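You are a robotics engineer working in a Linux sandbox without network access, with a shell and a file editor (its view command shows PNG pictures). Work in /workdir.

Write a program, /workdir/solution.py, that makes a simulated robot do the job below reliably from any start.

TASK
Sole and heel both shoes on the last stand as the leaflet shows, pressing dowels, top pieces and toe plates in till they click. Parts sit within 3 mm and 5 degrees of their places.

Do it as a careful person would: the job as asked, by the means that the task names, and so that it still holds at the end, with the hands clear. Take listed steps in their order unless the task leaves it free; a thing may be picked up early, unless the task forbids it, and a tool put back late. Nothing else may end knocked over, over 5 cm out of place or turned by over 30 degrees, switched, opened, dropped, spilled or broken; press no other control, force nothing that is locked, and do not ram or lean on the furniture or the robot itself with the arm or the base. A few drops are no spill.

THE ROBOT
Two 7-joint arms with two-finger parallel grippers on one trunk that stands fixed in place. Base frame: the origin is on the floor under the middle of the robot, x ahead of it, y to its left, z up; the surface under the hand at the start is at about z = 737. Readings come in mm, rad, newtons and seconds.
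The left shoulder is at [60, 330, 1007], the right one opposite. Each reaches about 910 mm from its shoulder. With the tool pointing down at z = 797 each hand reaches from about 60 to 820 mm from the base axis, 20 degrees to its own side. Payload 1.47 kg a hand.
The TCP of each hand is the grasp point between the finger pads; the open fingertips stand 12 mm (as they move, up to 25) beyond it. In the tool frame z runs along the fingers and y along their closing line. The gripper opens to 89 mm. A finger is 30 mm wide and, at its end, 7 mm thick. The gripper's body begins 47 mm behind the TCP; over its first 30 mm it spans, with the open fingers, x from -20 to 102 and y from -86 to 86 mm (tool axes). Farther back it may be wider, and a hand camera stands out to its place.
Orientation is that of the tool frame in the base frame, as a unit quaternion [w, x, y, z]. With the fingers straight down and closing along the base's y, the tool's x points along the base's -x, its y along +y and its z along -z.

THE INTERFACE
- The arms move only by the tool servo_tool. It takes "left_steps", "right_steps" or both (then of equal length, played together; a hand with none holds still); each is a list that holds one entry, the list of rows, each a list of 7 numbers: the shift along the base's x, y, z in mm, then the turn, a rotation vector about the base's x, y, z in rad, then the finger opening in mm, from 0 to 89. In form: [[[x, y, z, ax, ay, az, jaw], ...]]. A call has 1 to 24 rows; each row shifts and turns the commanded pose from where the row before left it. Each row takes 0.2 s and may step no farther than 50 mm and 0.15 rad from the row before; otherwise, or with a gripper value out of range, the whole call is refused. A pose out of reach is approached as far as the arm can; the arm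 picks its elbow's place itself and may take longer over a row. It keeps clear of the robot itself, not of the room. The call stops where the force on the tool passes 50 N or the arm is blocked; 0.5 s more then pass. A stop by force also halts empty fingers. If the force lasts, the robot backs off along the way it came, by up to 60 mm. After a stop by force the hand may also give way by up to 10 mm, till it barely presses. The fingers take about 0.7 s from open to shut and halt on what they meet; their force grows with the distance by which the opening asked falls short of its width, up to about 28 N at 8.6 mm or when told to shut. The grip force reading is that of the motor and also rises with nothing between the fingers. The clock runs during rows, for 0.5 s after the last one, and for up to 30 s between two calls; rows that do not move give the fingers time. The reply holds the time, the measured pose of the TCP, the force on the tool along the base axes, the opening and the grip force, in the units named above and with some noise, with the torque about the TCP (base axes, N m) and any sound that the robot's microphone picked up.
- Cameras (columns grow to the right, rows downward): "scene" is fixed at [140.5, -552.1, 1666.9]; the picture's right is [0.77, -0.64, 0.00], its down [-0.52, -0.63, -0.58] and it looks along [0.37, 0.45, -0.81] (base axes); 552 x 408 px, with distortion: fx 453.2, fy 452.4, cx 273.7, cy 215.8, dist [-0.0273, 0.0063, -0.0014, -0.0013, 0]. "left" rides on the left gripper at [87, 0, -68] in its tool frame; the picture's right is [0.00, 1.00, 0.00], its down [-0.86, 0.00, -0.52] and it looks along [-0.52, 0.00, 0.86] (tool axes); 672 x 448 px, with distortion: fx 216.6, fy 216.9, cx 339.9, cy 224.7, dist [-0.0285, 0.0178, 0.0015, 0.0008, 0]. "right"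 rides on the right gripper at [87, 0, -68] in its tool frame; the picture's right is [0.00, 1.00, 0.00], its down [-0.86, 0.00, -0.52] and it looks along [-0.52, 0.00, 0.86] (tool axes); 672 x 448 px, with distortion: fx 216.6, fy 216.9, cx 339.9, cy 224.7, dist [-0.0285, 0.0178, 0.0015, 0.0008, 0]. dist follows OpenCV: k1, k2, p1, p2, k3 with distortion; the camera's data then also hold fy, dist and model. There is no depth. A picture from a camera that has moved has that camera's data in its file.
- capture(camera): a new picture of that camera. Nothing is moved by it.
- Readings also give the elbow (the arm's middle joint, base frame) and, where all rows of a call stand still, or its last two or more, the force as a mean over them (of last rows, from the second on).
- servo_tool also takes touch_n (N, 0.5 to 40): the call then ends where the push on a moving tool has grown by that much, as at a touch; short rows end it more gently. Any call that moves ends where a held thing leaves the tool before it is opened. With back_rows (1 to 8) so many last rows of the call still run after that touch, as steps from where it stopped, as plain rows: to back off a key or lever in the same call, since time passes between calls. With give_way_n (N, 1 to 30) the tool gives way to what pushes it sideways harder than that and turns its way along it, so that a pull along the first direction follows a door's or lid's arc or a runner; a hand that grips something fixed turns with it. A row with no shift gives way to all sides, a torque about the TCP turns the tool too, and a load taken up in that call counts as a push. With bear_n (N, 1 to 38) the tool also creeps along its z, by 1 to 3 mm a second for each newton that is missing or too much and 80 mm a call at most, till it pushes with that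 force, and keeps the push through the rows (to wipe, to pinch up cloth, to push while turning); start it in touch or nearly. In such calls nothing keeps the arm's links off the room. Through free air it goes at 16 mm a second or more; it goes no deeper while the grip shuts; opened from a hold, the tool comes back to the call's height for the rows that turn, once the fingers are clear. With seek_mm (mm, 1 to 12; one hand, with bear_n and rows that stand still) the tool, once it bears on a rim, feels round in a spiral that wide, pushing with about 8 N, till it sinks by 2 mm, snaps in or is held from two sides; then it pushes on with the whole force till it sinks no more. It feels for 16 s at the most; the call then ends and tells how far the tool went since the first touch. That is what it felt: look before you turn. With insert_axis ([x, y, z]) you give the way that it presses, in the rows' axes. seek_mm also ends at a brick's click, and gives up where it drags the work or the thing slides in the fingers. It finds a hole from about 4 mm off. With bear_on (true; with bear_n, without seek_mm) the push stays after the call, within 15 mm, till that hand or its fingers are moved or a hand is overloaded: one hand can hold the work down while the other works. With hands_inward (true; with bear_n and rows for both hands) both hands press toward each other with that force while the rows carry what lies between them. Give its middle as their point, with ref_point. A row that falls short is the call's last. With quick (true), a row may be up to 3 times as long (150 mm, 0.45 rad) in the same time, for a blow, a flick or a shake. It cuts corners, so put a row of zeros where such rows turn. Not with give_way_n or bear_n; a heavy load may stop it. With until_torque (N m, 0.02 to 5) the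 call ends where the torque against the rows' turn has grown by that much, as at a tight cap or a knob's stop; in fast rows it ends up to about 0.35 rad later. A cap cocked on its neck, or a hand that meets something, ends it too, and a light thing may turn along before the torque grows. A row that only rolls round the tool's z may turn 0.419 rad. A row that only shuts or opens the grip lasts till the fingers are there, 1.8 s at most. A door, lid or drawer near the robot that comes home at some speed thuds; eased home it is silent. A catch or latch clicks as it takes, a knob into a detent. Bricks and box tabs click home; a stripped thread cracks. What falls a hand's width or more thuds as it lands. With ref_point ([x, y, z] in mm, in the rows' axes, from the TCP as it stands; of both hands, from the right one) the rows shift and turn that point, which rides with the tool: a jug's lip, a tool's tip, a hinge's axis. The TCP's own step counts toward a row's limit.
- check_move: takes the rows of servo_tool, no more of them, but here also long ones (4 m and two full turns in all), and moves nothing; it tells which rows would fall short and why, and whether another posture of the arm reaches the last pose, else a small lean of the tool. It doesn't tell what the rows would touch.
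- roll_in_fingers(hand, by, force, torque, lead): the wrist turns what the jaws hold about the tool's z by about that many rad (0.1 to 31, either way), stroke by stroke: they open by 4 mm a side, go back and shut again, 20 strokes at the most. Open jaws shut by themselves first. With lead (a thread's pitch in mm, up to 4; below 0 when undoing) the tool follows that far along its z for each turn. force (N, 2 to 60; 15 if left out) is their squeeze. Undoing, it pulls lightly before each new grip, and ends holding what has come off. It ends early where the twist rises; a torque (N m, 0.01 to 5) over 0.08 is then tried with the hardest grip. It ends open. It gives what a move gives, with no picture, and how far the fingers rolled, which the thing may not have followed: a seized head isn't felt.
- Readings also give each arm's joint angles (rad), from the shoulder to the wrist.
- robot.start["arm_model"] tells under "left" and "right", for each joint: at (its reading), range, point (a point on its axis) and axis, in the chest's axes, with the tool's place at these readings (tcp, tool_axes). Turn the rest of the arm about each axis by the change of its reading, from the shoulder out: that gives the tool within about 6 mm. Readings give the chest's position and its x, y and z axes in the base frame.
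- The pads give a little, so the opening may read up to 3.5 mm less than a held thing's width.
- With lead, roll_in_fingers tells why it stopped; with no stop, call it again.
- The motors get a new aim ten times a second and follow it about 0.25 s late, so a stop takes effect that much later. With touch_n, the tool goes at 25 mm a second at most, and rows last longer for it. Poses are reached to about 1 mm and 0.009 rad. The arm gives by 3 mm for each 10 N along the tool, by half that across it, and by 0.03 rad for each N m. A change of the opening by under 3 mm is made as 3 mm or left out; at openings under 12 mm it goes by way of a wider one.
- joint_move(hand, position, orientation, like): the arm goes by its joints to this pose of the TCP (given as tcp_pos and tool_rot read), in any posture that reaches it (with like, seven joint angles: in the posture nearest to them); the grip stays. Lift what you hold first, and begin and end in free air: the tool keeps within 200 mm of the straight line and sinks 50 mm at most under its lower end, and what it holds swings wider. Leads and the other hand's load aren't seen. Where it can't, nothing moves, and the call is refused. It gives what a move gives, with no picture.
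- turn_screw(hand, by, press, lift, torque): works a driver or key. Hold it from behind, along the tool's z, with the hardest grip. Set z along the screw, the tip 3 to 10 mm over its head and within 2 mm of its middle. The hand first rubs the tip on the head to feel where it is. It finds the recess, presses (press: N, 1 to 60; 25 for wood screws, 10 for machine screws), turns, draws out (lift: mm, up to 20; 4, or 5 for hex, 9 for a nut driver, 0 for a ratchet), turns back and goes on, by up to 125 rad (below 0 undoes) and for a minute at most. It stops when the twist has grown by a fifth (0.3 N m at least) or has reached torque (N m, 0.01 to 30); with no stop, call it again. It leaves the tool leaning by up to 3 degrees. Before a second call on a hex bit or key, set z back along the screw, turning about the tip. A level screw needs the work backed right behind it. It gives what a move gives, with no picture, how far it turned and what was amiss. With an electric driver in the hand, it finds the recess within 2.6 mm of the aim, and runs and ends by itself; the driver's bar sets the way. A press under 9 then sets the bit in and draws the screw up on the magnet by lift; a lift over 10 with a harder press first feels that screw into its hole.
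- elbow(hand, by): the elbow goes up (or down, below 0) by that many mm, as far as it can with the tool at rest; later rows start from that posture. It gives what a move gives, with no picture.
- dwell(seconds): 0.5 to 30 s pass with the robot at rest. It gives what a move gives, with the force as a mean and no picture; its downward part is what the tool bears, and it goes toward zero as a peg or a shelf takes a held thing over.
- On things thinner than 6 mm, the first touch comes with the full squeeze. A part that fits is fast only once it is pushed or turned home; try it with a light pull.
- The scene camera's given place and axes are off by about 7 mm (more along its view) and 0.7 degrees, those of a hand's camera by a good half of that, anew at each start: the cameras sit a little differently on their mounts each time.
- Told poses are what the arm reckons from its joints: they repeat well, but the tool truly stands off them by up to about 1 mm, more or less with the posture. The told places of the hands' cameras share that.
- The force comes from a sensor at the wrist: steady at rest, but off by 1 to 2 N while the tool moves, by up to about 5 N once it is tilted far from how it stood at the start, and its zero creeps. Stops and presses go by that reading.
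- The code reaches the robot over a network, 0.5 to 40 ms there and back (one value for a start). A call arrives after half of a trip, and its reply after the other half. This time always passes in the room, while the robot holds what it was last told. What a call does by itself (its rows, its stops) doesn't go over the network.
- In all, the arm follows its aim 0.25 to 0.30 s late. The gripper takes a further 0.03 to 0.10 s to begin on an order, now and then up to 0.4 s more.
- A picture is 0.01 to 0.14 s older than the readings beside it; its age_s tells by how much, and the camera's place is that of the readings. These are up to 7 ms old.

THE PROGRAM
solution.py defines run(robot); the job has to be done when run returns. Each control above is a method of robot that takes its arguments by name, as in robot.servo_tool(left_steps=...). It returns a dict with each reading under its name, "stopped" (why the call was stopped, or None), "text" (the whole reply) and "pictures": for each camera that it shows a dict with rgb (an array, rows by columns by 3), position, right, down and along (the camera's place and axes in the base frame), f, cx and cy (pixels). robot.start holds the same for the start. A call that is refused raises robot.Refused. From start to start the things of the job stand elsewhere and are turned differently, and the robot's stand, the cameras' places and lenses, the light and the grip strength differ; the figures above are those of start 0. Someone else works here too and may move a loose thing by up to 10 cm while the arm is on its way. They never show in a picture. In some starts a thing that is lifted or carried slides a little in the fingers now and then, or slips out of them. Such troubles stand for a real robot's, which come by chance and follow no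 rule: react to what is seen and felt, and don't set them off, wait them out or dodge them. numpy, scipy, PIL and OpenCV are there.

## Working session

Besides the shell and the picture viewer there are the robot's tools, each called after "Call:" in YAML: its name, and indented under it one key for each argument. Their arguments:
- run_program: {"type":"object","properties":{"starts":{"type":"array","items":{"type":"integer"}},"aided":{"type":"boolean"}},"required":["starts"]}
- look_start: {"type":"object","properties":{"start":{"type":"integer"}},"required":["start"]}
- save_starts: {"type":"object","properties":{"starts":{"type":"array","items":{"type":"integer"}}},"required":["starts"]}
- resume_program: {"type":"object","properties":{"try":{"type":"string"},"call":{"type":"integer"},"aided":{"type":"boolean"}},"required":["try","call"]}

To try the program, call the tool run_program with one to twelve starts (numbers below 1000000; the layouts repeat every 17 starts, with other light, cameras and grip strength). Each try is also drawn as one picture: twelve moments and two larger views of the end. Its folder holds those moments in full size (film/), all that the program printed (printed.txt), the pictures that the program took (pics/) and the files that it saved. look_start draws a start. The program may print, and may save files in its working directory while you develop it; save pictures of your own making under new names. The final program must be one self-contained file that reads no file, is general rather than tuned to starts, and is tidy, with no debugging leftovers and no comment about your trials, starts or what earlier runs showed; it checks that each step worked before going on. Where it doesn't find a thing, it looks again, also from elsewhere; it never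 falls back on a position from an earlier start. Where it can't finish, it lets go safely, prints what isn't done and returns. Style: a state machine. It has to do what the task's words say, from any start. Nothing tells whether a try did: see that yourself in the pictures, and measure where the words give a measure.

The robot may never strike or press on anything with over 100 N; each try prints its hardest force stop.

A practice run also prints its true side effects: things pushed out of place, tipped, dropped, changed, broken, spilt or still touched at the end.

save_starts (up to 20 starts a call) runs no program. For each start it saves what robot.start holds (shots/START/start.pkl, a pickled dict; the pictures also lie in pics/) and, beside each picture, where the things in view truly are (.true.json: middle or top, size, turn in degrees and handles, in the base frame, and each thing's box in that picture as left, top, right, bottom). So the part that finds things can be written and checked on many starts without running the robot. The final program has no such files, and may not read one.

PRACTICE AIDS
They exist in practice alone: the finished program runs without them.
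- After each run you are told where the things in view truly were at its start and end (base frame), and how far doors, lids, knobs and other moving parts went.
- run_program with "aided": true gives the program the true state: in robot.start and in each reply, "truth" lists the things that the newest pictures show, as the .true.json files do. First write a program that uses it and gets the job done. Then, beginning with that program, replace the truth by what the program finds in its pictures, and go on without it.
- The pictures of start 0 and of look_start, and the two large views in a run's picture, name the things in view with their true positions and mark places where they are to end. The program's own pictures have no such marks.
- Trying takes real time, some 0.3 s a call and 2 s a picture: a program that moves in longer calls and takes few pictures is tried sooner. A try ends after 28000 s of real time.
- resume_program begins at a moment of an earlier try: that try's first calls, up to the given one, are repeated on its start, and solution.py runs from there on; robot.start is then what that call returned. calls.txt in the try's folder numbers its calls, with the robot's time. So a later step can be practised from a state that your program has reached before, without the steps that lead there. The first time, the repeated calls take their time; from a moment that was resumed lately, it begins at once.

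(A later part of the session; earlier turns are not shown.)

```bash
cd /workdir && sed -n 298,345p src/f_job.py; cat src/c_vision.py | sed -n 1,330p
```

```text
        if len(sightings) < 3:
            raise Setback("the shoes are not seen well enough")
        arm.fix, stand = calibrate(sightings, arm.fix, stand, None)
        self.bench.stand = stand
        arm.jaw = 0.0
        touch = frame(*apply(shoe_on(stand, arm.side), (15, 0, tip_reach(0))), bearing) @ DOWN
        self.travel(shifted(touch, 9 * UP))
        touched = arm.move([shifted(touch, -8 * UP)], step=1.2, touch_n=3)
        felt = arm.tool[2, 3] - tip_reach(0)
        arm.draw_back(40)
        if not touched:
            raise Setback("the shoe is not felt where it is seen")
        arm.fix, arm.stand = calibrate(sightings, arm.fix, stand, felt)
        self.bench.stand = min((other.stand for other in self.arms.values() if other.stand is not None),
                               key=lambda pose: pose[2, 3])
        self.unsurveyed.append(arm.side)
        return self.find

    def survey(self):
        """Find the leaflet, the mat and the parts on one side of the bench."""
        side, bench = self.unsurveyed.pop(), self.bench
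        self.use(self.arms[side])
        point = apply(bench.stand, (120, -MIRROR[side] * 290, RAIL_HEIGHT - SHOE_HEIGHT))
        views = self.scan(point, 310)
        if views:
            bench.note_leaflet(views)
            bench.note_parts({shape for shape, _ in mat_places(side)} - {DOWEL}, views, point, 330)
            bench.note_mat(side)
            bench.note_parts([DOWEL, TOE_PLATE], views, point, 330)
        return self.find

    def find(self):
        if self.unsurveyed:
            return self.survey
        if any(arm.stand is None for arm in self.arms.values()):
            return self.calibrate
        if self.step.shape in self.missing() and self.next_lookout():
            return self.search
        return self.plan if self.loose(self.step.shape) else self.give_up

    def search(self):
        point, eye = self.next_lookout()
        self.visited.append(eye)
        self.use(min(self.arms.values(), key=lambda arm: norm(eye - arm.shoulder)))
        views = self.scan(point, norm(eye - point), unit(eye - point))
        if views:
            self.bench.follow_mats(views)
            self.bench.note_parts(self.missing(), views, point, 200, strayed=True)
# ---------------------------------------------------------------- seeing

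Sighting = namedtuple("Sighting", "pose quality seen")
COMPASS = circle(0, 0, 1, 16)
CHANCE = np.random.default_rng(0)


def tone_of(rgb):
    log = np.log(np.maximum(rgb, 0) + 6.0)
    red, green, blue = log[..., 0], log[..., 1], log[..., 2]
    return np.stack([red - blue, 2 * green - red - blue, (red + green + blue) / 3], -1)


def bench_tone(rgb):
    """The tone of the grey-green bench and walls, which fill most of a wide view."""
    tone = tone_of(cv2.blur(rgb, (3, 3))[:380:3, ::3].astype(np.float32)).reshape(-1, 3)
    level = np.median(tone[:, 2])
    grey = (abs(tone[:, 0]) < 0.3) & (tone[:, 1] > 0) & (abs(tone[:, 2] - level) < 0.6)
    return np.median(tone[grey] if grey.any() else tone, 0)


def likeness(tone, colour):
    off = (tone - np.float32(colour.middle)) / np.float32(colour.spread)
    like = 1 / (1 + (off * off).sum(-1) ** 2)
    return np.max([like] + [likeness(tone, sheen) for sheen in colour.sheens], 0)


def sample(image, uv, method=cv2.INTER_LINEAR):
    uv = np.clip(uv, -50, 2000).astype(np.float32)
    if uv.ndim == 2:
        return cv2.remap(image, uv[None], None, method)[0]
    return cv2.remap(image, uv, None, method)


def tip_reach(opening):
    """How far the fingertips stand beyond the TCP; the fingers swing on 55 mm links."""
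    return np.sqrt(55.0 ** 2 - (opening / 2 - 8.94) ** 2) - 29.7


def finger_blocks(opening):
    """Point sets, in the tool's axes, whose hulls cover the gripper in its own camera."""
    half, tip = opening / 2, tip_reach(opening)
    blocks = [grid((-38, 38), (-55, 55), (-78, -90))]
    for side in (-1, 1):
        pad = np.r_[grid((-15, 15), (half, half + 7.5), (tip,)),
                    grid((-15, 15), (half, half + 11), (tip - 18, tip - 40))]
        links = np.r_[grid((-17, 17), (half + 2, half + 16), (tip - 39,)),
                      grid((-17, 17), (half + 40,), (tip - 58,)),
                      grid((-17, 17), (10, 60), (-80,))]
        blocks += [pad * [1, side, 1], links * [1, side, 1]]
    return blocks


class View:
    """A picture from a hand camera; fix is the camera's true pose in its told one."""

    def __init__(self, picture, fix, grey, tool, opening, obstacles=None):
        self.rgb = np.ascontiguousarray(picture["rgb"], np.float32)
        self.tone = tone_of(cv2.GaussianBlur(self.rgb, (0, 0), 0.7)) - grey
        axes = np.column_stack([picture[k] for k in ("right", "down", "along")])
        self.told = pose_of(Rotation.from_matrix(axes).as_matrix(), picture["position"])
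        self.pose = self.told @ fix
        self.focal = np.array([picture["f"], picture.get("fy", picture["f"])])
        self.middle = np.array([picture["cx"], picture["cy"]])
        self.lens = np.array(picture.get("dist", np.zeros(5)), float)
        self.tool, self.obstacles = tool, obstacles
        self.clear = np.ones(self.rgb.shape[:2], np.float32)
        self.hide([apply(tool, block) for block in finger_blocks(opening)])

    def project(self, points):
        local = (points - self.pose[:3, 3]) @ self.pose[:3, :3]
        depth = np.maximum(local[..., 2], 1.0)
        x, y = local[..., 0] / depth, local[..., 1] / depth
        r = np.minimum(x * x + y * y, 5.0)
        k1, k2, p1, p2, k3 = self.lens
        gain = 1 + r * (k1 + r * (k2 + r * k3)) + 2 * np.clip(p1 * y + p2 * x, -0.02, 0.02)
        return np.stack([x * gain + p2 * r, y * gain + p1 * r], -1) * self.focal + self.middle

    def rays(self, uv):
        plain = (uv - self.middle) / self.focal
        plain = cv2.undistortPoints(plain.reshape(-1, 1, 2), np.eye(3), self.lens).reshape(plain.shape)
        return unit(plain @ self.pose[:3, :2].T + self.pose[:3, 2])

    def shows(self, points):
        """Which of the points are in the picture and hidden by nothing."""
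        shown = sample(self.clear, self.project(points)) > 0.9
        return shown & (self.obstacles.free_share(self.pose[:3, 3], points) == 1) if self.obstacles else shown

    def scale(self, point):
        """Pixels to the mm at a point."""
        return self.focal[0] / max((point - self.pose[:3, 3]) @ self.pose[:3, 2], 40.0)

    def hide(self, blocks):
        """Mark as unseen whatever lies behind the hulls of these point sets."""
        for points in blocks:
            points = points[(points - self.pose[:3, 3]) @ self.pose[:3, 2] > 8]
            if len(points) > 2:
                hull = cv2.convexHull(self.project(points).round().astype(np.int32))
                cv2.fillConvexPoly(self.clear, hull, 0)
                cv2.polylines(self.clear, [hull], True, 0, 2)


def find_edges(view, shape, pose, reach):
    """Look along the contour's normals, reach pixels each way, for the edge of the shape.

    Gives the contour's points, where they were found, their normals, their weights (nought where
    no edge shows) and which of them are in sight.  Where a wall shows, the edge may be its foot.
    """
    points, normal, wall = shape.contour(view, pose)
    at = view.project(apply(pose, points))
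    steps = np.arange(-reach - 2, reach + wall.max() + 2.01, 0.5)
    lines = at[:, None] + steps[:, None] * normal[:, None]
    aside = normal[:, None, ::-1] * [0.8, -0.8]
    rgb = sum(sample(view.rgb, lines + k * aside, cv2.INTER_CUBIC) for k in (-1, 0, 1)) / 3
    inner = view.project(apply(pose, shape.inner))
    tones = sample(view.tone, inner)
    own = (likeness(tones, shape.colour) > 0.3) & (sample(view.clear, inner) > 0.9)
    colour = shape.colour
    if isinstance(shape, Sheet) and own.sum() > 8:
        colour = Colour(np.median(tones[own], 0), np.array(colour.spread) * [1, 1, 0.8])
    like = likeness(sample(view.tone, lines), colour)
    slope = norm(rgb[:, 4:] - rgb[:, :-4])
    before, peak, after = slope[:, 1:-3], slope[:, 2:-2], slope[:, 3:-1]
    score = like[:, :-8] * (1 - shape.colour.rarity * like[:, 8:]) * peak / (peak + 20)
    score *= (peak >= before) & (peak >= after) & (peak > 7)
    steps = steps[4:-4]
    off = np.minimum(abs(steps), abs(steps - wall[:, None])) / reach
    score *= off <= 1
    best = np.arange(len(at)), np.argmax(score * np.exp(-0.7 * off ** 2), 1)
    bend = np.maximum(2 * peak[best] - before[best] - after[best], 1e-3)
    offset = steps[best[1]] + np.clip(0.25 * (after[best] - before[best]) / bend, -0.3, 0.3)
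    found = at + offset[:, None] * normal
    in_sight = view.shows(apply(pose, points)) & (sample(view.clear, at + 2 * normal) > 0.9)
    weight = np.clip((score[best] - 0.04) / 0.12, 0, 1) * (sample(view.clear, found) > 0.9)
    weight *= in_sight * np.where(wall > 0.5, 0.4, 1.0)
    down_wall = np.where(wall < 2, 0.5 * (wall > 0), offset > wall / 2)
    return points + np.outer(down_wall, shape.wall(view, pose)), found, normal, weight, in_sight


def edge_slopes(view, points, normal):
    """How fast points move along their normals in the picture as they move in space."""
    at = view.project(points)
    moved = view.project(points + 0.1 * np.eye(3)[:, None])
    return at, 10 * ((moved - at) * normal).sum(2).T


def fit(shape, views, guess, slack, reach=3.0, axes=np.eye(3)):
    """Fit a shape's pose to the edges in the views, starting up to reach mm off.

    slack tells how far the pose may be from the guess: three shifts and three turns, along the
    columns of axes.  The last view is taken as exact; the others may each be a little off.
    """
    size = 7 + 3 * (len(views) - 1)
    stiffness = 1 / np.r_[slack, 0.25, [0.4] * (size - 7)] ** 2
    state, pose, start = np.zeros(size), guess, shape.centre(guess)
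    for share in (1.0, 0.7, 0.45, 0.25, 0.0, 0.0):
        rows, misses, weights, widths, sights = [], [], [], [], []
        for i, view in enumerate(reversed(views)):
            own = slice(4 + 3 * i, 7 + 3 * i)
            placed = shifted(pose, state[own]) if i else pose
            pixels = np.clip(np.round(share * reach * view.scale(start)), 2, 24)
            points, found, normal, weight, in_sight = find_edges(view, shape, placed, pixels)
            points = apply(placed, points)
            at, slopes = edge_slopes(view, points, normal)
            row = np.zeros((len(points), size))
            row[:, :3] = slopes @ axes
            row[:, 3:6] = np.radians(np.cross(points - shape.centre(placed), slopes)) @ axes
            row[:, 6] = 1
            if i:
                row[:, own] = slopes
            rows.append(row)
            misses.append(((found - at) * normal).sum(1) - state[6])
            weights.append(weight)
            widths.append(np.full(len(points), 0.3 * pixels))
            sights.append(in_sight)
        rows, misses, weights, widths, sights = map(
            np.concatenate, (rows, misses, weights, widths, sights))
        step = np.zeros(size)
        for _ in range(4):
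            trust = weights / (1 + ((misses - rows @ step) / widths) ** 2) / np.maximum(widths, 0.8) ** 2
            step = np.linalg.solve(rows.T @ (rows * trust[:, None]) + np.diag(stiffness),
                                   rows.T @ (trust * misses) - stiffness * state)
        state += step
        pose = shifted(turned(pose, axes @ step[3:6], shape.centre(pose)), axes @ step[:3])
    if shape is DOWEL:                    # its spin doesn't show
        pose = shifted(turned(guess, swing(guess[:3, 2], pose[:3, 2]), start), shape.centre(pose) - start)
    hits = np.minimum(weights / 0.3, 1) / (1 + ((misses - rows @ step) / 0.9) ** 4)
    return Sighting(pose, hits.sum() / (sights.sum() + 3), sights.mean())


def surest(sightings):
    """The first of the sightings that is about as good as the best, if there are any."""
    sightings = list(sightings)
    return next((s for s in sightings if all(s.quality > other.quality - 0.015 for other in sightings)), None)


def fit_held(shape, view, tool, held, bite, squash):
    """A part's pose in the tool's axes: as it was gripped, or else sunk in the fingers, or else slid anyhow."""
    pose = tool @ np.diag([1, squash, 1, 1]) @ held
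    axes, level = tool[:3, :3], frame(yaw=yaw_of(tool @ frame(yaw=90)))[:3, :3]
    firm = fit(shape, [view], pose, [0.15, 0.05, 0.15, 0.2, 0.2, 0.6], 1.5, axes)
    sunk = surest(fit(shape, [view], shifted(pose, -depth * UP), [0.1, 0.15, 1.5, 1, 0.2, 0.6], 3, level)
                  for depth in (1, 3, 5))
    slid = surest(fit(shape, [view], shifted(pose, axes @ shift), [4, 0.3, 1.5, 1, 6, 3], 7, axes)
                  for shift in ((0, 0, 0), (0, 0, 3), (-5, 0, 2), (5, 0, 2)))
    if shape.centre(sunk.pose)[2] < shape.centre(pose)[2] - 0.75 * bite:
        sunk = slid
    best = max(sunk.quality, slid.quality)
    seen = firm if firm.quality > best - 0.12 else sunk if sunk.quality > best - 0.06 else slid
    return seen._replace(pose=inverse(tool) @ seen.pose @ inverse(pose) @ tool @ held)


def pin_shows(view, face):
    """Whether a toe plate's grey pin stands on the face that has this pose; None where one can't tell."""
    pin, brass = (sample(view.tone, view.project(apply(face, points)))[:, 0]
                  for points in (grid((-1.5, 0, 1.5), (-1.5, 0, 1.5), (2,)), grid((-4, 0, 4), (-10, 10), (0,))))
    return pin.min() < 0.65 * np.median(brass) if np.median(brass) > 0.7 else None


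def holes_show(view, face):
    """Whether a top piece's two dark holes lie in the face that has this pose."""
    middles = np.concatenate([grid(x + np.arange(-3, 4), np.arange(-3, 4), (0,)) for x in DOWEL_HOLES])
    rings = (middles[:, None] + radius * COMPASS @ np.eye(2, 3) for radius in (2, 7))
    inside, outside = (sample(view.tone, view.project(apply(face, ring)))[..., 2] for ring in rings)
    return (np.percentile(outside, 25, 1) - inside.mean(1)).reshape(2, -1).max(1).min() > 0.18


def way_up(shape, views, pose):
    """The pose, or the same turned over, by the marks that a part has on its underside."""
    face = pose if apply(inverse(pose), views[-1].pose[:3, 3])[2] > 0 else pose @ shape.overturn
    facing = [view for view in views if angle_between(apply(inverse(face), view.pose[:3, 3]), UP) < 60]
    if shape is TOP_PIECE and facing:
        return face @ shape.overturn if any(holes_show(view, face) for view in facing) else face
    pins = [pin_shows(view, face) for view in facing if shape is TOE_PLATE and tilt_of(face) < 75]
    return face if False in pins else face @ shape.overturn if True in pins else pose


def fit_resting(shape, views, guess, reach):
    """Fit a loose part; it is taken to rest on something level unless the views say otherwise."""
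    seen = fit(shape, views, guess, [6, 6, 6, 6, 6, 8], reach)
    tilt, hinge = tilt_of(seen.pose), unit(np.cross(UP, seen.pose[:3, 2]))
    rest = abs(min(shape.rests, key=lambda pitch: tilt_of(seen.pose @ frame(pitch=-pitch))))
    doubt = 0.02 if isinstance(shape, Sheet) else 0.2 if abs(rest - tilt) < 14 else 0.1
    if abs(rest - tilt) < 30:
        resting = fit(shape, views, turned(seen.pose, (rest - tilt) * hinge, shape.centre(seen.pose)),
                      [6, 6, 6, 0.15, 8 if rest % 180 else 0.15, 8], 2,
                      np.column_stack([hinge, np.cross(UP, hinge), UP]))
        if resting.quality > seen.quality - doubt:
            seen = resting
    return seen._replace(pose=way_up(shape, views, seen.pose))


def leaflet_guess(views, level):
    """The pose in which the leaflet, leaning back on the bench, best covers what is white."""
    spots = grid(np.arange(300, 1200, 20), np.arange(-700, 701, 20), (level + 5,))
    rim, normal = along_loop(LEAFLET.loops[0], 45, 0)
    fields = [cv2.blur((likeness(view.tone, LEAFLET.colour) - 0.3) * view.clear, (7, 7)) for view in views]
    choices = []
    for yaw in range(-70, 71, 5):
        pose, score = frame(yaw=yaw, pitch=LEAFLET_LEAN), 0
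        for (view, field), way in itertools.product(zip(views, fields), (-1, 1)):
            points = apply(pose, np.c_[rim + way * 18 * normal, np.zeros(len(rim))])
            score = score - way * sample(field, view.project(spots[:, None] + points)).sum(1)
        choices.append((score.max(), shifted(pose, spots[score.argmax()])))
    return max(choices, key=lambda choice: choice[0])[1]


def sheet_guesses(shape, view, plane, radius, yaws, count):
    """The best places for a sheet's upper face in a plane, within radius of its origin."""
    cell = max(1.0, shape.radius / 40, radius / 130)
    half = int(shape.radius / cell) + 5
    span = int(radius / cell) + half
    y, x = np.mgrid[-span:span + 1, -span:span + 1] * cell
    uv = view.project(apply(plane, np.dstack([x, y, 0 * x])))
    field = sample((likeness(view.tone, shape.colour) - 0.5) * view.clear, uv)
    scores = []
    for yaw in yaws:
        spin = turn_matrix([0, 0, yaw])[:2, :2]
        mask = np.zeros((2 * half + 1,) * 2, np.uint8)
        for loops, value in ((shape.loops, 1), (shape.holes, 0)):
            for loop in loops:
                corners = ((loop - shape.middle[:2]) @ spin.T / cell + half) * 16
                cv2.fillPoly(mask, [corners.round().astype(np.int32)], value, shift=4)
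        ring = cv2.dilate(mask, np.ones((7, 7), np.uint8)) - mask
        band = mask - cv2.erode(mask, None, iterations=int(20 / cell))
        template = np.float32(band / band.sum() - ring / ring.sum())
        scores.append(cv2.matchTemplate(field, template, cv2.TM_CCORR))
    which, score = np.argmax(scores, 0), np.max(scores, 0)
    guesses = []
    while len(guesses) < count and score.max() > 0.12:
        row, column = np.unravel_index(np.argmax(score), score.shape)
        x, y = (np.array([column, row]) - span + half) * cell
        middle = frame(*-shape.middle - shape.thick / 2 * UP)
        guesses.append(plane @ frame(x, y, 0, yaws[which[row, column]]) @ middle)
        cv2.circle(score, (int(column), int(row)), int((10 + shape.radius / 8) / cell), 0, -1)
    return guesses


def patches(shape, view):
    """Where the lines of sight through the patches of the shape's colour and size meet the bench."""
    mask = np.uint8((likeness(view.tone, shape.colour._replace(sheens=())) > 0.4) & (view.clear > 0))
    _, _, stats, middles = cv2.connectedComponentsWithStats(mask)
    eye, points = view.pose[:3, 3], []
    for area, middle in zip(stats[1:, cv2.CC_STAT_AREA], middles[1:]):
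        if area >= 10:
            way = 800 * view.rays(middle)
            share = view.obstacles.free_share(eye, (eye + way)[None])[0]
            if 0.05 < share < 1 and 35 < area / view.scale(eye + share * way) ** 2 < 1500:
                points.append(eye + share * way)
    return points


def solid_spots(shape, views):
    """Where a solid may be: where its patches meet in the two views, or just over the bench."""
    eyes = np.array([view.pose[:3, 3] for view in views])
    points = [patches(shape, view) for view in views]
    spots = []
    for pair in itertools.product(*points):
        rays = unit(np.array(pair) - eyes)
        lengths = np.linalg.lstsq(rays.T * [1, -1], eyes[1] - eyes[0], rcond=None)[0]
        ends = eyes + lengths[:, None] * rays
        if norm(ends[0] - ends[1]) < 6 and 0 < (ends - pair)[:, 2].max() < 50:
            spots.append(ends.mean(0))
    for eye, hits in zip(eyes, points):
        for point, height in itertools.product(hits, (6, 14)):
            spot = point + (eye - point) * height / max(eye[2] - point[2], 50)
            if all(norm(spot - other) > 4 for other in spots):
                spots.append(spot)
    return spots
```

```bash
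cd /workdir && cat off.py t53.py build.py ed.py; grep -n "MAT" src/b_shapes.py
```

```text
import glob,time,sys,pickle,zlib
OFFLINE=True; CONFIG={}
for f in sorted(glob.glob('/workdir/src/*.py')): exec(compile(open(f).read(),f,'exec'))
exec(compile(open('/workdir/dbg.py').read(),'dbg.py','exec'))
from tr import *
from mont import mont
SH=_SHAPES; ps=_ps; ST=_S; rawfit=_fit
def rd(run): return (glob.glob(f'/workdir/runs/{run}') or glob.glob('/workdir/runs/'+run.replace('/','_start')) or glob.glob(f'/workdir/runs/{run}*'))[0]
def view(run,n):
    d=pickle.load(open(f'{rd(run)}/view_{int(n):03d}.pkl','rb')); p=d['picture']; p['rgb']=cv2.imdecode(p['png'],1)[:,:,::-1]
    o=None
    if d['obstacles']: o=Obstacles.__new__(Obstacles); o.__dict__=d['obstacles']
    v=View(p,d['fix'],d['grey'],d['tool'],d['opening'],o); v.n=int(n); v.truth=d.get('truth'); return v
def snap(run,call=None):
    S=pickle.load(open(rd(run)+'/snaps.pkl','rb'))
    class R: start=start(0)
    job=Job.__new__(Job); name,job.__dict__=_unpickle(zlib.decompress(S[call if call is not None else min(S)]),Link(R))
    for a in job.arms.values():
        if not hasattr(a,'model'): a.model,a.chest,a.room=R.start['arm_model'][a.side],frame(0,0,1007),job.bench.fixtures()
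        a.rest=shifted(DOWN, a.shoulder + [310, -110 * MIRROR[a.side], 20])
    return job
def draw(im,v,shape,pose,c=(0,255,0),sc=1,o=(0,0)):
    P=apply(pose,shape.contour(v,pose)[0])
    for p,s in zip(v.project(P),v.shows(P)): cv2.circle(im,tuple(((p+.5-o)*sc-.5).round().astype(int)),0 if sc<2 else 1,c if s else (0,0,255),-1)
def image(v,sc=1): return cv2.resize(np.ascontiguousarray(v.rgb[:,:,::-1].astype(np.uint8)),None,fx=sc,fy=sc,interpolation=cv2.INTER_CUBIC if sc>1 else cv2.INTER_AREA)
if __name__=='__main__':
    # off.py cols scale run:n ...   (suffix - for no overlay)
    cols,sc=int(sys.argv[1]),float(sys.argv[2]); ims=[]
    for a in sys.argv[3:]:
        if ':' in a: run,a=a.split(':')
        v=view(run,a.rstrip('-')); im=image(v,sc)
        if not a.endswith('-'):
            for k,ns,pose in pickle.load(open(rd(run)+'/fits.pkl','rb')):
                if v.n in ns: draw(im,v,SH[k],pose,(0,255,0),sc)
        cv2.putText(im,f'{run}:{a}',(5,20),0,0.6,(0,255,255),2); ims.append(im)
    mont(ims,cols,'/workdir/v/a.png')
import builtins; say=builtins.print
from off import *
import cProfile
run,call=sys.argv[1],int(sys.argv[2])
job=snap(run,call); S=job.bench.stand; print(ps(S))
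for part in job.loose(job.step.shape):
    print('part',ps(inverse(S)@part.pose), (inverse(S)@part.pose)[:3,2])
    t=time.time()
    for detour,errand,holds in job.errands(part):
        H=sorted(holds,key=lambda h:h.cost); print(detour,errand,len(H),f'{time.time()-t:.0f}s',*[f'| {h.arm.side[0]} {h.cost:.0f} w{h.grip.width:.0f} {h.part.shape.name[:4]}{apply(inverse(S),h.part.shape.centre(h.put))[:2].round() if detour>300 else ""} {h.grip.at} {tuple(map(int,h.manner))} t{180-tilt_of(h.pick@h.tool):.0f}/{180-tilt_of(h.put@h.tool):.0f}' for h in H[:2]])
"""build.py clean | build.py "dict(...)" [run call] [extra.py]"""
import sys,glob,pickle,base64
src=''.join(open(f).read() for f in sorted(glob.glob('/workdir/src/*.py')))
if sys.argv[1]!='clean':
    cfg=eval(sys.argv[1]); rest=sys.argv[2:]; extra=''
    if rest and rest[-1].endswith('.py'): extra=open(rest.pop()).read()
    if rest:
        S=pickle.load(open(glob.glob(f'/workdir/runs/{rest[0]}*/snaps.pkl')[0],'rb')); cfg['call']=int(rest[1]); import tr; cfg['models']=tr.start(0)['arm_model']; cfg['snap']=base64.b64encode(S[cfg['call']]).decode()
    src+=f'\nCONFIG={cfg!r}\n'+open('/workdir/dbg.py').read()+extra
if sys.argv[1]=='clean': src=''.join(l for l in src.splitlines(True) if not l.rstrip().endswith('# DEBUG'))
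compile(src,'solution.py','exec'); open('/workdir/solution.py','w').write(src); print(len(src.splitlines()),'lines')
def _p(p): return {'a':'src/a_geometry.py','b':'src/b_shapes.py','c':'src/c_vision.py','d':'src/d_arm.py','e':'src/e_bench.py','f':'src/f_job.py'}.get(p,p)
def sub(p,a,b,new):
    p=_p(p); s=open(p).read(); i=s.index(a); j=s.index(b,i+1) if b else len(s); open(p,'w').write(s[:i]+new+s[j:])
def rep(p,a,b):
    p=_p(p); s=open(p).read(); assert s.count(a)==1,(a,s.count(a)); open(p,'w').write(s.replace(a,b))
276:MAT_BLOCKS = [(-155, 155, -155, 155, 8), (-105, -65, 96, 120, 18), (30, 90, 93, 123, 33),
280:MAT = Sheet("mat", [rectangle(-155, 155, -155, 155)], [], 8.0,
```

```bash
cd /workdir && sed -n 262,294p src/b_shapes.py; ./ds.py 053/68 160 | head -60; cat dbg.py | head -120
```

```text
END_GRIPS = {SHANK: [Grip((x, 0, 0), 90, 0, 14.5, 3.8, x) for x in (28, 39)],
             DOWEL: [Grip((4, 0, z), 90, 90, 8.0, 8.3, z) for z in (0, 21, 28)],
             TOE_PLATE: [Grip((0, 0, -12), yaw, 0, 5.0, 9.0, 20) for yaw in range(0, 180, 45)]}
# The stand is bolted down in a corner.  From its foot: the bench, two walls, the end of the bench
# where the polish is kept, and the stand's plate with its bolts and flanges.
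BOLTS = grid((-10, 109), (-95, 95))
ROOM_BLOCKS = [((-200, -1000, 0), (800, 1000, -200)),
               ((-600, 642, -200), (800, 1000, 1000)), ((494, -1000, -200), (800, 1000, 1000)),
               ((-70, -596, 0), (280, -1000, 32)), ((-90, -660, 0), (50, -1000, 130)),
               ((-22, -109, 0), (120, 109, 10)), ((26, -85, 0), (54, 85, 16)), ((15, -75, 0), (65, 75, 16)),
               *(((x - 6, y - 6, 0), (x + 6, y + 6, 15)) for x, y in BOLTS)]
# A shoe's upper and its post: x from, x to, half the width, depth under the heel seat.
SHOE_BLOCKS = [(-22, 140, 26, 52), (-16, 100, 18, 80), (140, 190, 24, 34), (26, 58, 16, 120)]
# The right-hand mat, its rests and its holders: x from, x to, y from, y to, height over the bench.
MAT_BLOCKS = [(-155, 155, -155, 155, 8), (-105, -65, 96, 120, 18), (30, 90, 93, 123, 33),
              (-132, 132, -5, 21, 18), (-132, 28, -93, -67, 18), (-91, -83, -152, -132, 18),
              (-47, -39, -152, -132, 18), (17, 83, -150, -130, 23), (88, 106, -89, -71, 22)]
FOOT = Sheet("foot", [rectangle(-22, 120, -109, 109)], [circle(x, y, 6) for x, y in BOLTS], 10.0, None, step=10.0)
MAT = Sheet("mat", [rectangle(-155, 155, -155, 155)], [], 8.0,
            Colour((-0.3, 0.01, -0.2), (0.13, 0.08, 0.9)), step=10.0)
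LEAFLET = Sheet("leaflet", [rectangle(0, 315, -210, 210)], [], 0.0,
                Colour((0.03, -0.09, 0.85), (0.15, 0.1, 0.4)), step=10.0)
LEAFLET_LEAN = -60.0


def mat_places(side):
    """The shapes that a mat is made for, each with its pose there."""
    places = [(SHANK, -65.7, -142.5, 21.5), (CORKS[side], -159.7, -79, 22), (DOWEL, 27.5, -140, 30),
              (DOWEL, 72.5, -140, 30), (SOLES[side], -102.3, 108, 23), (DARK_LIFT, -115.3, 8, 24),
              (DARK_LIFT, -15.2, 8, 24), (PALE_LIFT, 85, 8, 24), (TOP_PIECE, -115.3, -80, 27)]
    return [(shape, frame(x, MIRROR[side] * y, z)) for shape, x, y, z in places]


# 053_start68
  13 pale lift R #408 !notthere S via-sli !notround !notround !notround !notround via-set !notround !notround !notround via-s… !notround !notround via-set !notround
{}


# ================= development only =================
import pickle as _pk, time as _time, os as _os, traceback as _tb, builtins as _bi, io as _io, base64 as _b64, zlib as _zl
np.set_printoptions(precision=2, suppress=True, linewidth=220)
_LOG = open('log.txt', 'w') if not globals().get('OFFLINE') else None
def _log(*a):
    if _LOG: _bi.print(*a, file=_LOG); _LOG.flush()
    else: _bi.print(*a)
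def print(*a):
    _log('>>>', *a)
    if _LOG and (CONFIG.get('loud') or CONFIG.get('snap') or 'Traceback' in str(a[0])): _bi.print(*a)
_S = dict(calls=0, pics=0, quiet=0, t0=_time.time(), snap=0)
_SHAPES = {f'{k}': v for k, v in list(globals().items()) if isinstance(v, Shape)}
_SHAPES.update({f'SHOE_{k}': v for k, v in SHOES.items()}); _SHAPES.update({f'SOLE_{k}': v for k, v in SOLES.items()}); _SHAPES.update({f'CORK_{k}': v for k, v in CORKS.items()})
def _ps(p): return f'{p[:3,3]} yaw {yaw_of(p):.1f} tilt {tilt_of(p):.1f}'
def _elb(h):
    a = _S.get('job') and _S['job'].arms[h]
    if not a: return ''
    p = a.posture(a.tool); al = unit(p.wrist - a.shoulder); e = a.reading('elbow') - a.shoulder; e = e - (e @ al) * al; up = unit(UP - al[2] * al)
    return f'E{np.degrees(np.arctan2(e @ np.cross(up, al), e @ up)) * MIRROR[h]:.0f}/{norm(a.reading("elbow") - p.elbow):.0f}/{p.stretch:.0f}'
_call = Link.call
def _call2(self, control, **a):
    r = _call(self, control, **a); _S['calls'] += 1
    if control == 'capture':
        _S['pics'] += 1
        if 'truth' in r: _S['truth'] = r['truth']
        return r
    h = a.get('hand') or ('left' if 'left_steps' in a else 'right')
    rows = a.get(h + '_steps', [[]])[0]
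    ex = {k: v for k, v in r.items() if not (k.startswith('left_') or k.startswith('right_') or 'joints allow' in k or k in ('stopped', 'text', 'clock', 'chest position', 'chest axes', 'pictures', 'truth'))}
    _log(f'   #{_S["calls"]} t{r["clock"]:.0f} {h[0]} {control if control!="servo_tool" else len(rows)}', np.sum(rows, 0)[:3] if rows else '', f'j{rows[-1][6]:.0f}' if rows else '',
         {k: v for k, v in a.items() if 'steps' not in k and k != 'insert_axis'} or '', '->', r[h + '_tcp_pos'], 'F', r[h + '_contact_force'], 'o', r[h + '_opening'], 'g', r[h + '_grip_force'],
         'q567', np.degrees(r[h + '_joint angles']).round(), _elb(h), (r['stopped'] or '')[:70], ex or '')
    return r
Link.call = _call2
_view = Arm.view
def _view2(self, picture, obstacles=None):
    v = _view(self, picture, obstacles); v.n = _S['pics']
    if _LOG:
        p = {k: x for k, x in picture.items() if k != 'rgb'}; p['png'] = cv2.imencode('.png', np.ascontiguousarray(picture['rgb'][:, :, ::-1]))[1]
        _pk.dump(dict(picture=p, fix=self.fix, grey=self.grey, tool=self.tool, opening=self.opening, obstacles=obstacles and obstacles.__dict__, truth=_S.get('truth')), open(f'view_{v.n:03d}.pkl', 'wb'))
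        _log(f'   view {v.n} {self.side}')
    return v
Arm.view = _view2
_fit = fit
_FITS = []
def fit(shape, views, guess, slack, *a, **k):
    s = _fit(shape, views, guess, slack, *a, **k)
    if not _S['quiet']:
        _log(f'  fit {shape.name} v{[v.n for v in views]} q{s.quality:.2f} s{s.seen:.2f} {_ps(s.pose)} d', shape.centre(s.pose) - shape.centre(guess), turn_vector(s.pose @ inverse(guess)))
        _FITS.append(([k for k, v in _SHAPES.items() if v is shape][0], [v.n for v in views], s.pose))
    return s
_locate = Bench.locate
def _locate2(self, shape, views, *a, **k):
    _S['quiet'] += 1; t = _time.time()
    try: r = _locate(self, shape, views, *a, **k)
    finally: _S['quiet'] -= 1
    _log(f'  locate {shape.name} v{[v.n for v in views]} {_time.time()-t:.1f}s', *[_ps(p.pose) for p in r])
    for p in r: _FITS.append(([k for k, v in _SHAPES.items() if v is shape][0], [v.n for v in views], p.pose))
    return r
Bench.locate = _locate2
_cal = calibrate
def calibrate(*a):
    f, s = _cal(*a); _log('  calibrate', len(a[0]), f[:3, 3], turn_vector(f), _ps(s), a[3]); return f, s
class _P(_pk.Pickler):
    def persistent_id(s, o):
        if isinstance(o, Shape): return ('shape', [k for k, v in _SHAPES.items() if v is o][0])
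        if isinstance(o, Link): return ('link', '')
        if isinstance(o, View): return ('none', '')
        if isinstance(o, type) and globals().get(o.__name__) is o: return ('class', o.__name__)
class _OldHold:
    def __new__(c, *a): return object.__new__(c)
def _unpickle(data, link):
    class U(_pk.Unpickler):
        def persistent_load(s, p): return dict(shape=_SHAPES.get(p[1]), link=link, none=None)[p[0]] if p[0] != 'class' else _OldHold if p[1] == 'Hold' and CONFIG.get('old') else globals()[p[1]]
    return U(_io.BytesIO(data)).load()
def _wrap(name):
    f = getattr(Job, name)
    def g(self):
        _S['job'] = self
        _log(f'== {name} [{20-len(self.steps)}]', self.steps and f'{self.step.shape.name} {self.step.side}', f'call {_S["calls"]} real {_time.time()-_S["t0"]:.0f}')
        if _LOG and name in ('find', 'plan', 'align', 'insert', 'press', 'inspect', 'recover', 'search', 'grasp', 'finish'):
            b = _io.BytesIO(); _P(b).dump((name, self.__dict__)); _SNAPS.setdefault(_S['calls'], _zl.compress(b.getvalue()))
        if name == 'find' and (20 - len(self.steps) >= CONFIG.get('stop', 99) or _S['calls'] > CONFIG.get('cap', 850)): return None
        if name == 'find' and 20 - len(self.steps) in CONFIG.get('skip', ()):
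            self.steps.pop(0); return self.find if self.steps else self.finish
        if name in CONFIG.get('hook', {}): return globals()[CONFIG['hook'][name]](self, f)
        if name == 'approach':
            h = self.hold; _log(f'  plan {h.arm.side} cost {h.cost:.0f} w{h.grip.width} {tuple(h.manner)} pick {_ps(h.pick@h.tool)} put {_ps(h.put@h.tool)}')
            if h.cost > 90 or self.errand != 'insert': print('HOLD', h.arm.side[0], round(h.cost), round(h.grip.width), tuple(map(int, h.manner)), 'via ' + self.errand if self.errand != 'insert' else '')
        return f(self)
    g.__name__ = name
    setattr(Job, name, g)
_SNAPS = {}
_names = list(Job.__dict__)
for _n in _names[_names.index('find_stand'):]:
    if not _n.startswith('_'): _wrap(_n)
_run = run
def run(robot):
    try:
        if CONFIG.get('snap'):
            link = Link(robot); job = Job.__new__(Job)
            name, job.__dict__ = _unpickle(_zl.decompress(_b64.b64decode(CONFIG['snap'])), link)
            _S['calls'] = CONFIG['call']
            if not hasattr(job, 'failures'):
                job.failures, job.visited, job.place, job.presses, job.hold = [], [], None, 0, None
                for a in job.arms.values(): a.load = 0
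                job.bench.leads = [Lead(*l, 180) for l in job.bench.leads]
            if not hasattr(job, 'unsurveyed'): job.unsurveyed = []
            if not hasattr(job, 'wary'): job.wary = False
            for a in job.arms.values():
                if not hasattr(a, 'model'): a.model, a.chest, a.room = CONFIG['models'][a.side], frame(0, 0, 1007), job.bench.fixtures()
                a.rest = shifted(DOWN, a.shoulder + [310, -110 * MIRROR[a.side], 20])
            job.run(getattr(job, CONFIG.get('state', name)))
        else: _run(robot)
    except Exception:
        print(_tb.format_exc())
    finally:
        _pk.dump(_FITS, open('fits.pkl', 'wb')); _pk.dump(_SNAPS, open('snaps.pkl', 'wb'))
```

```bash
cd /workdir && grep -nE "^==|>>>|fit mat|view " runs/053_start68/log.txt | awk -F'\n' '{print substr($0,1,150)}' | sed -n '/call 31[0-9]/,$p' | head -110; ls runs/053_start68 | grep -v view_
```

```text
652:== approach [9] sole right call 311 real 704
655:   view 57 right
658:   view 58 right
661:== grasp [9] sole right call 315 real 709
665:== carry [9] sole right call 318 real 715
667:== align [9] sole right call 319 real 718
668:   view 59 right
677:>>> slid [ 2.24 -0.45 -1.66] [-1.46 -8.54  1.1 ]
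679:== insert [9] sole right call 320 real 719
685:>>> wiggle 3.1
688:>>> short sole 1.9
689:== release [9] sole right call 327 real 735
692:== inspect [9] sole right call 329 real 738
693:   view 60 right
696:>>> seen 0.9 [-0.49 -2.56  0.25] [-0.02  0.1  -1.62]
697:== press [9] sole right call 330 real 738
700:>>> before 0.6
702:== next_step [9] sole right call 333 real 743
703:== find [10] dark lift right call 333 real 743
704:== plan [10] dark lift right call 333 real 743
705:== approach [10] dark lift right call 333 real 744
709:   view 61 right
711:>>> Setback: the dark lift is not where it was
712:== recover [10] dark lift right call 336 real 749
713:== find [10] dark lift right call 336 real 749
714:== search [10] dark lift right call 336 real 749
716:   view 62 right
719:   view 63 right
720:  fit mat v[62, 63] q0.38 s0.08 [544.06 306.   744.95] yaw -5.5 tilt 0.0 d [-0.24  0.18  0.01] [-0.01 -0.   -0.  ]
721:  fit mat v[62, 63] q0.37 s0.08 [538.57 301.38 744.93] yaw -3.2 tilt 0.0 d [-5.72 -4.44 -0.  ] [-0.    0.    2.26]
722:  fit mat v[62, 63] q0.14 s0.63 [ 453.84 -248.36  744.64] yaw -3.4 tilt 0.0 d [ 0.38 -0.42 -0.09] [-0.01 -0.02 -0.01]
723:  fit mat v[62, 63] q0.46 s0.62 [ 454.76 -243.31  745.05] yaw 1.5 tilt 0.0 d [1.3  4.62 0.31] [-0.02  0.    4.86]
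726:== find [10] dark lift right call 341 real 759
727:== plan [10] dark lift right call 341 real 759
729:== approach [10] dark lift right call 342 real 764
732:   view 64 left
735:   view 65 left
738:== grasp [10] dark lift right call 346 real 768
743:== carry [10] dark lift right call 350 real 776
746:== align [10] dark lift right call 352 real 782
747:   view 66 left
759:== insert [10] dark lift right call 353 real 783
764:>>> short dark lift 1.1
765:== release [10] dark lift right call 357 real 791
768:== inspect [10] dark lift right call 359 real 794
769:   view 67 left
774:>>> seen 0.84 [ 0.05 -0.17  0.39] [ 0.19 -0.08 -0.02]
775:== press [10] dark lift right call 360 real 795
778:>>> before 0.2
780:== next_step [10] dark lift right call 363 real 800
781:== find [11] dark lift left call 363 real 800
782:== plan [11] dark lift left call 363 real 800
783:== approach [11] dark lift left call 363 real 801
790:   view 68 left
793:   view 69 left
796:== grasp [11] dark lift left call 371 real 809
800:== carry [11] dark lift left call 374 real 815
802:== align [11] dark lift left call 375 real 820
803:   view 70 left
815:== insert [11] dark lift left call 376 real 821
823:>>> short dark lift 0.5
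824:== release [11] dark lift left call 383 real 833
827:== inspect [11] dark lift left call 385 real 837
828:   view 71 left
833:>>> seen 0.9 [-0.17 -0.32  0.16] [ 0.05 -0.01  0.11]
834:== press [11] dark lift left call 386 real 837
837:>>> before 0.2
839:== next_step [11] dark lift left call 389 real 842
840:== find [12] pale lift left call 389 real 842
841:== plan [12] pale lift left call 389 real 842
842:== approach [12] pale lift left call 389 real 842
845:   view 72 left
848:   view 73 left
851:== grasp [12] pale lift left call 393 real 848
855:== carry [12] pale lift left call 396 real 853
857:== align [12] pale lift left call 397 real 859
858:   view 74 left
870:== insert [12] pale lift left call 398 real 860
875:>>> short pale lift 0.7
876:== release [12] pale lift left call 402 real 870
879:== inspect [12] pale lift left call 404 real 877
880:   view 75 left
885:>>> seen 0.93 [-0.05 -0.78  0.6 ] [ 0.2  -0.01 -0.44]
886:== press [12] pale lift left call 405 real 878
889:>>> before -0.0
891:== next_step [12] pale lift left call 408 real 884
892:== find [13] pale lift right call 408 real 884
893:== plan [13] pale lift right call 408 real 884
898:== approach [13] pale lift right call 412 real 889
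901:   view 76 right
903:>>> Setback: the pale lift is not where it was
904:== recover [13] pale lift right call 414 real 892
905:== find [13] pale lift right call 414 real 892
906:== search [13] pale lift right call 414 real 892
908:   view 77 right
910:   view 78 right
911:  fit mat v[77, 78] q0.21 s0.11 [544.33 306.24 745.02] yaw -5.5 tilt 0.0 d [0.04 0.42 0.09] [-0.03 -0.    0.02]
912:  fit mat v[77, 78] q0.29 s0.11 [544.51 307.93 744.94] yaw -6.2 tilt 0.0 d [0.21 2.11 0.  ] [-0.    0.   -0.75]
913:  fit mat v[77, 78] q0.18 s0.65 [ 453.16 -248.09  744.77] yaw -3.5 tilt 0.0 d [-0.3  -0.15  0.03] [ 0.   0.  -0.1]
914:  fit mat v[77, 78] q0.48 s0.63 [ 455.42 -254.68  745.06] yaw 1.5 tilt 0.1 d [ 1.96 -6.74  0.32] [0.04 0.04 4.89]
917:== find [13] pale lift right call 418 real 899
918:== plan [13] pale lift right call 418 real 899
919:== approach [13] pale lift right call 418 real 930
921:>>> HOLD r 37 0 (0, 0, 0, 0) via slide
923:   view 79 right
926:   view 80 right
928:== slide [13] pale lift right call 422 real 951
934:== start_afresh [13] pale lift right call 427 real 962
935:== recover [13] pale lift right call 427 real 962
936:== find [13] pale lift right call 427 real 962
calls.txt
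film
film.png
fits.pkl
log.txt
pics
printed.txt
snaps.pkl
solution.py
```

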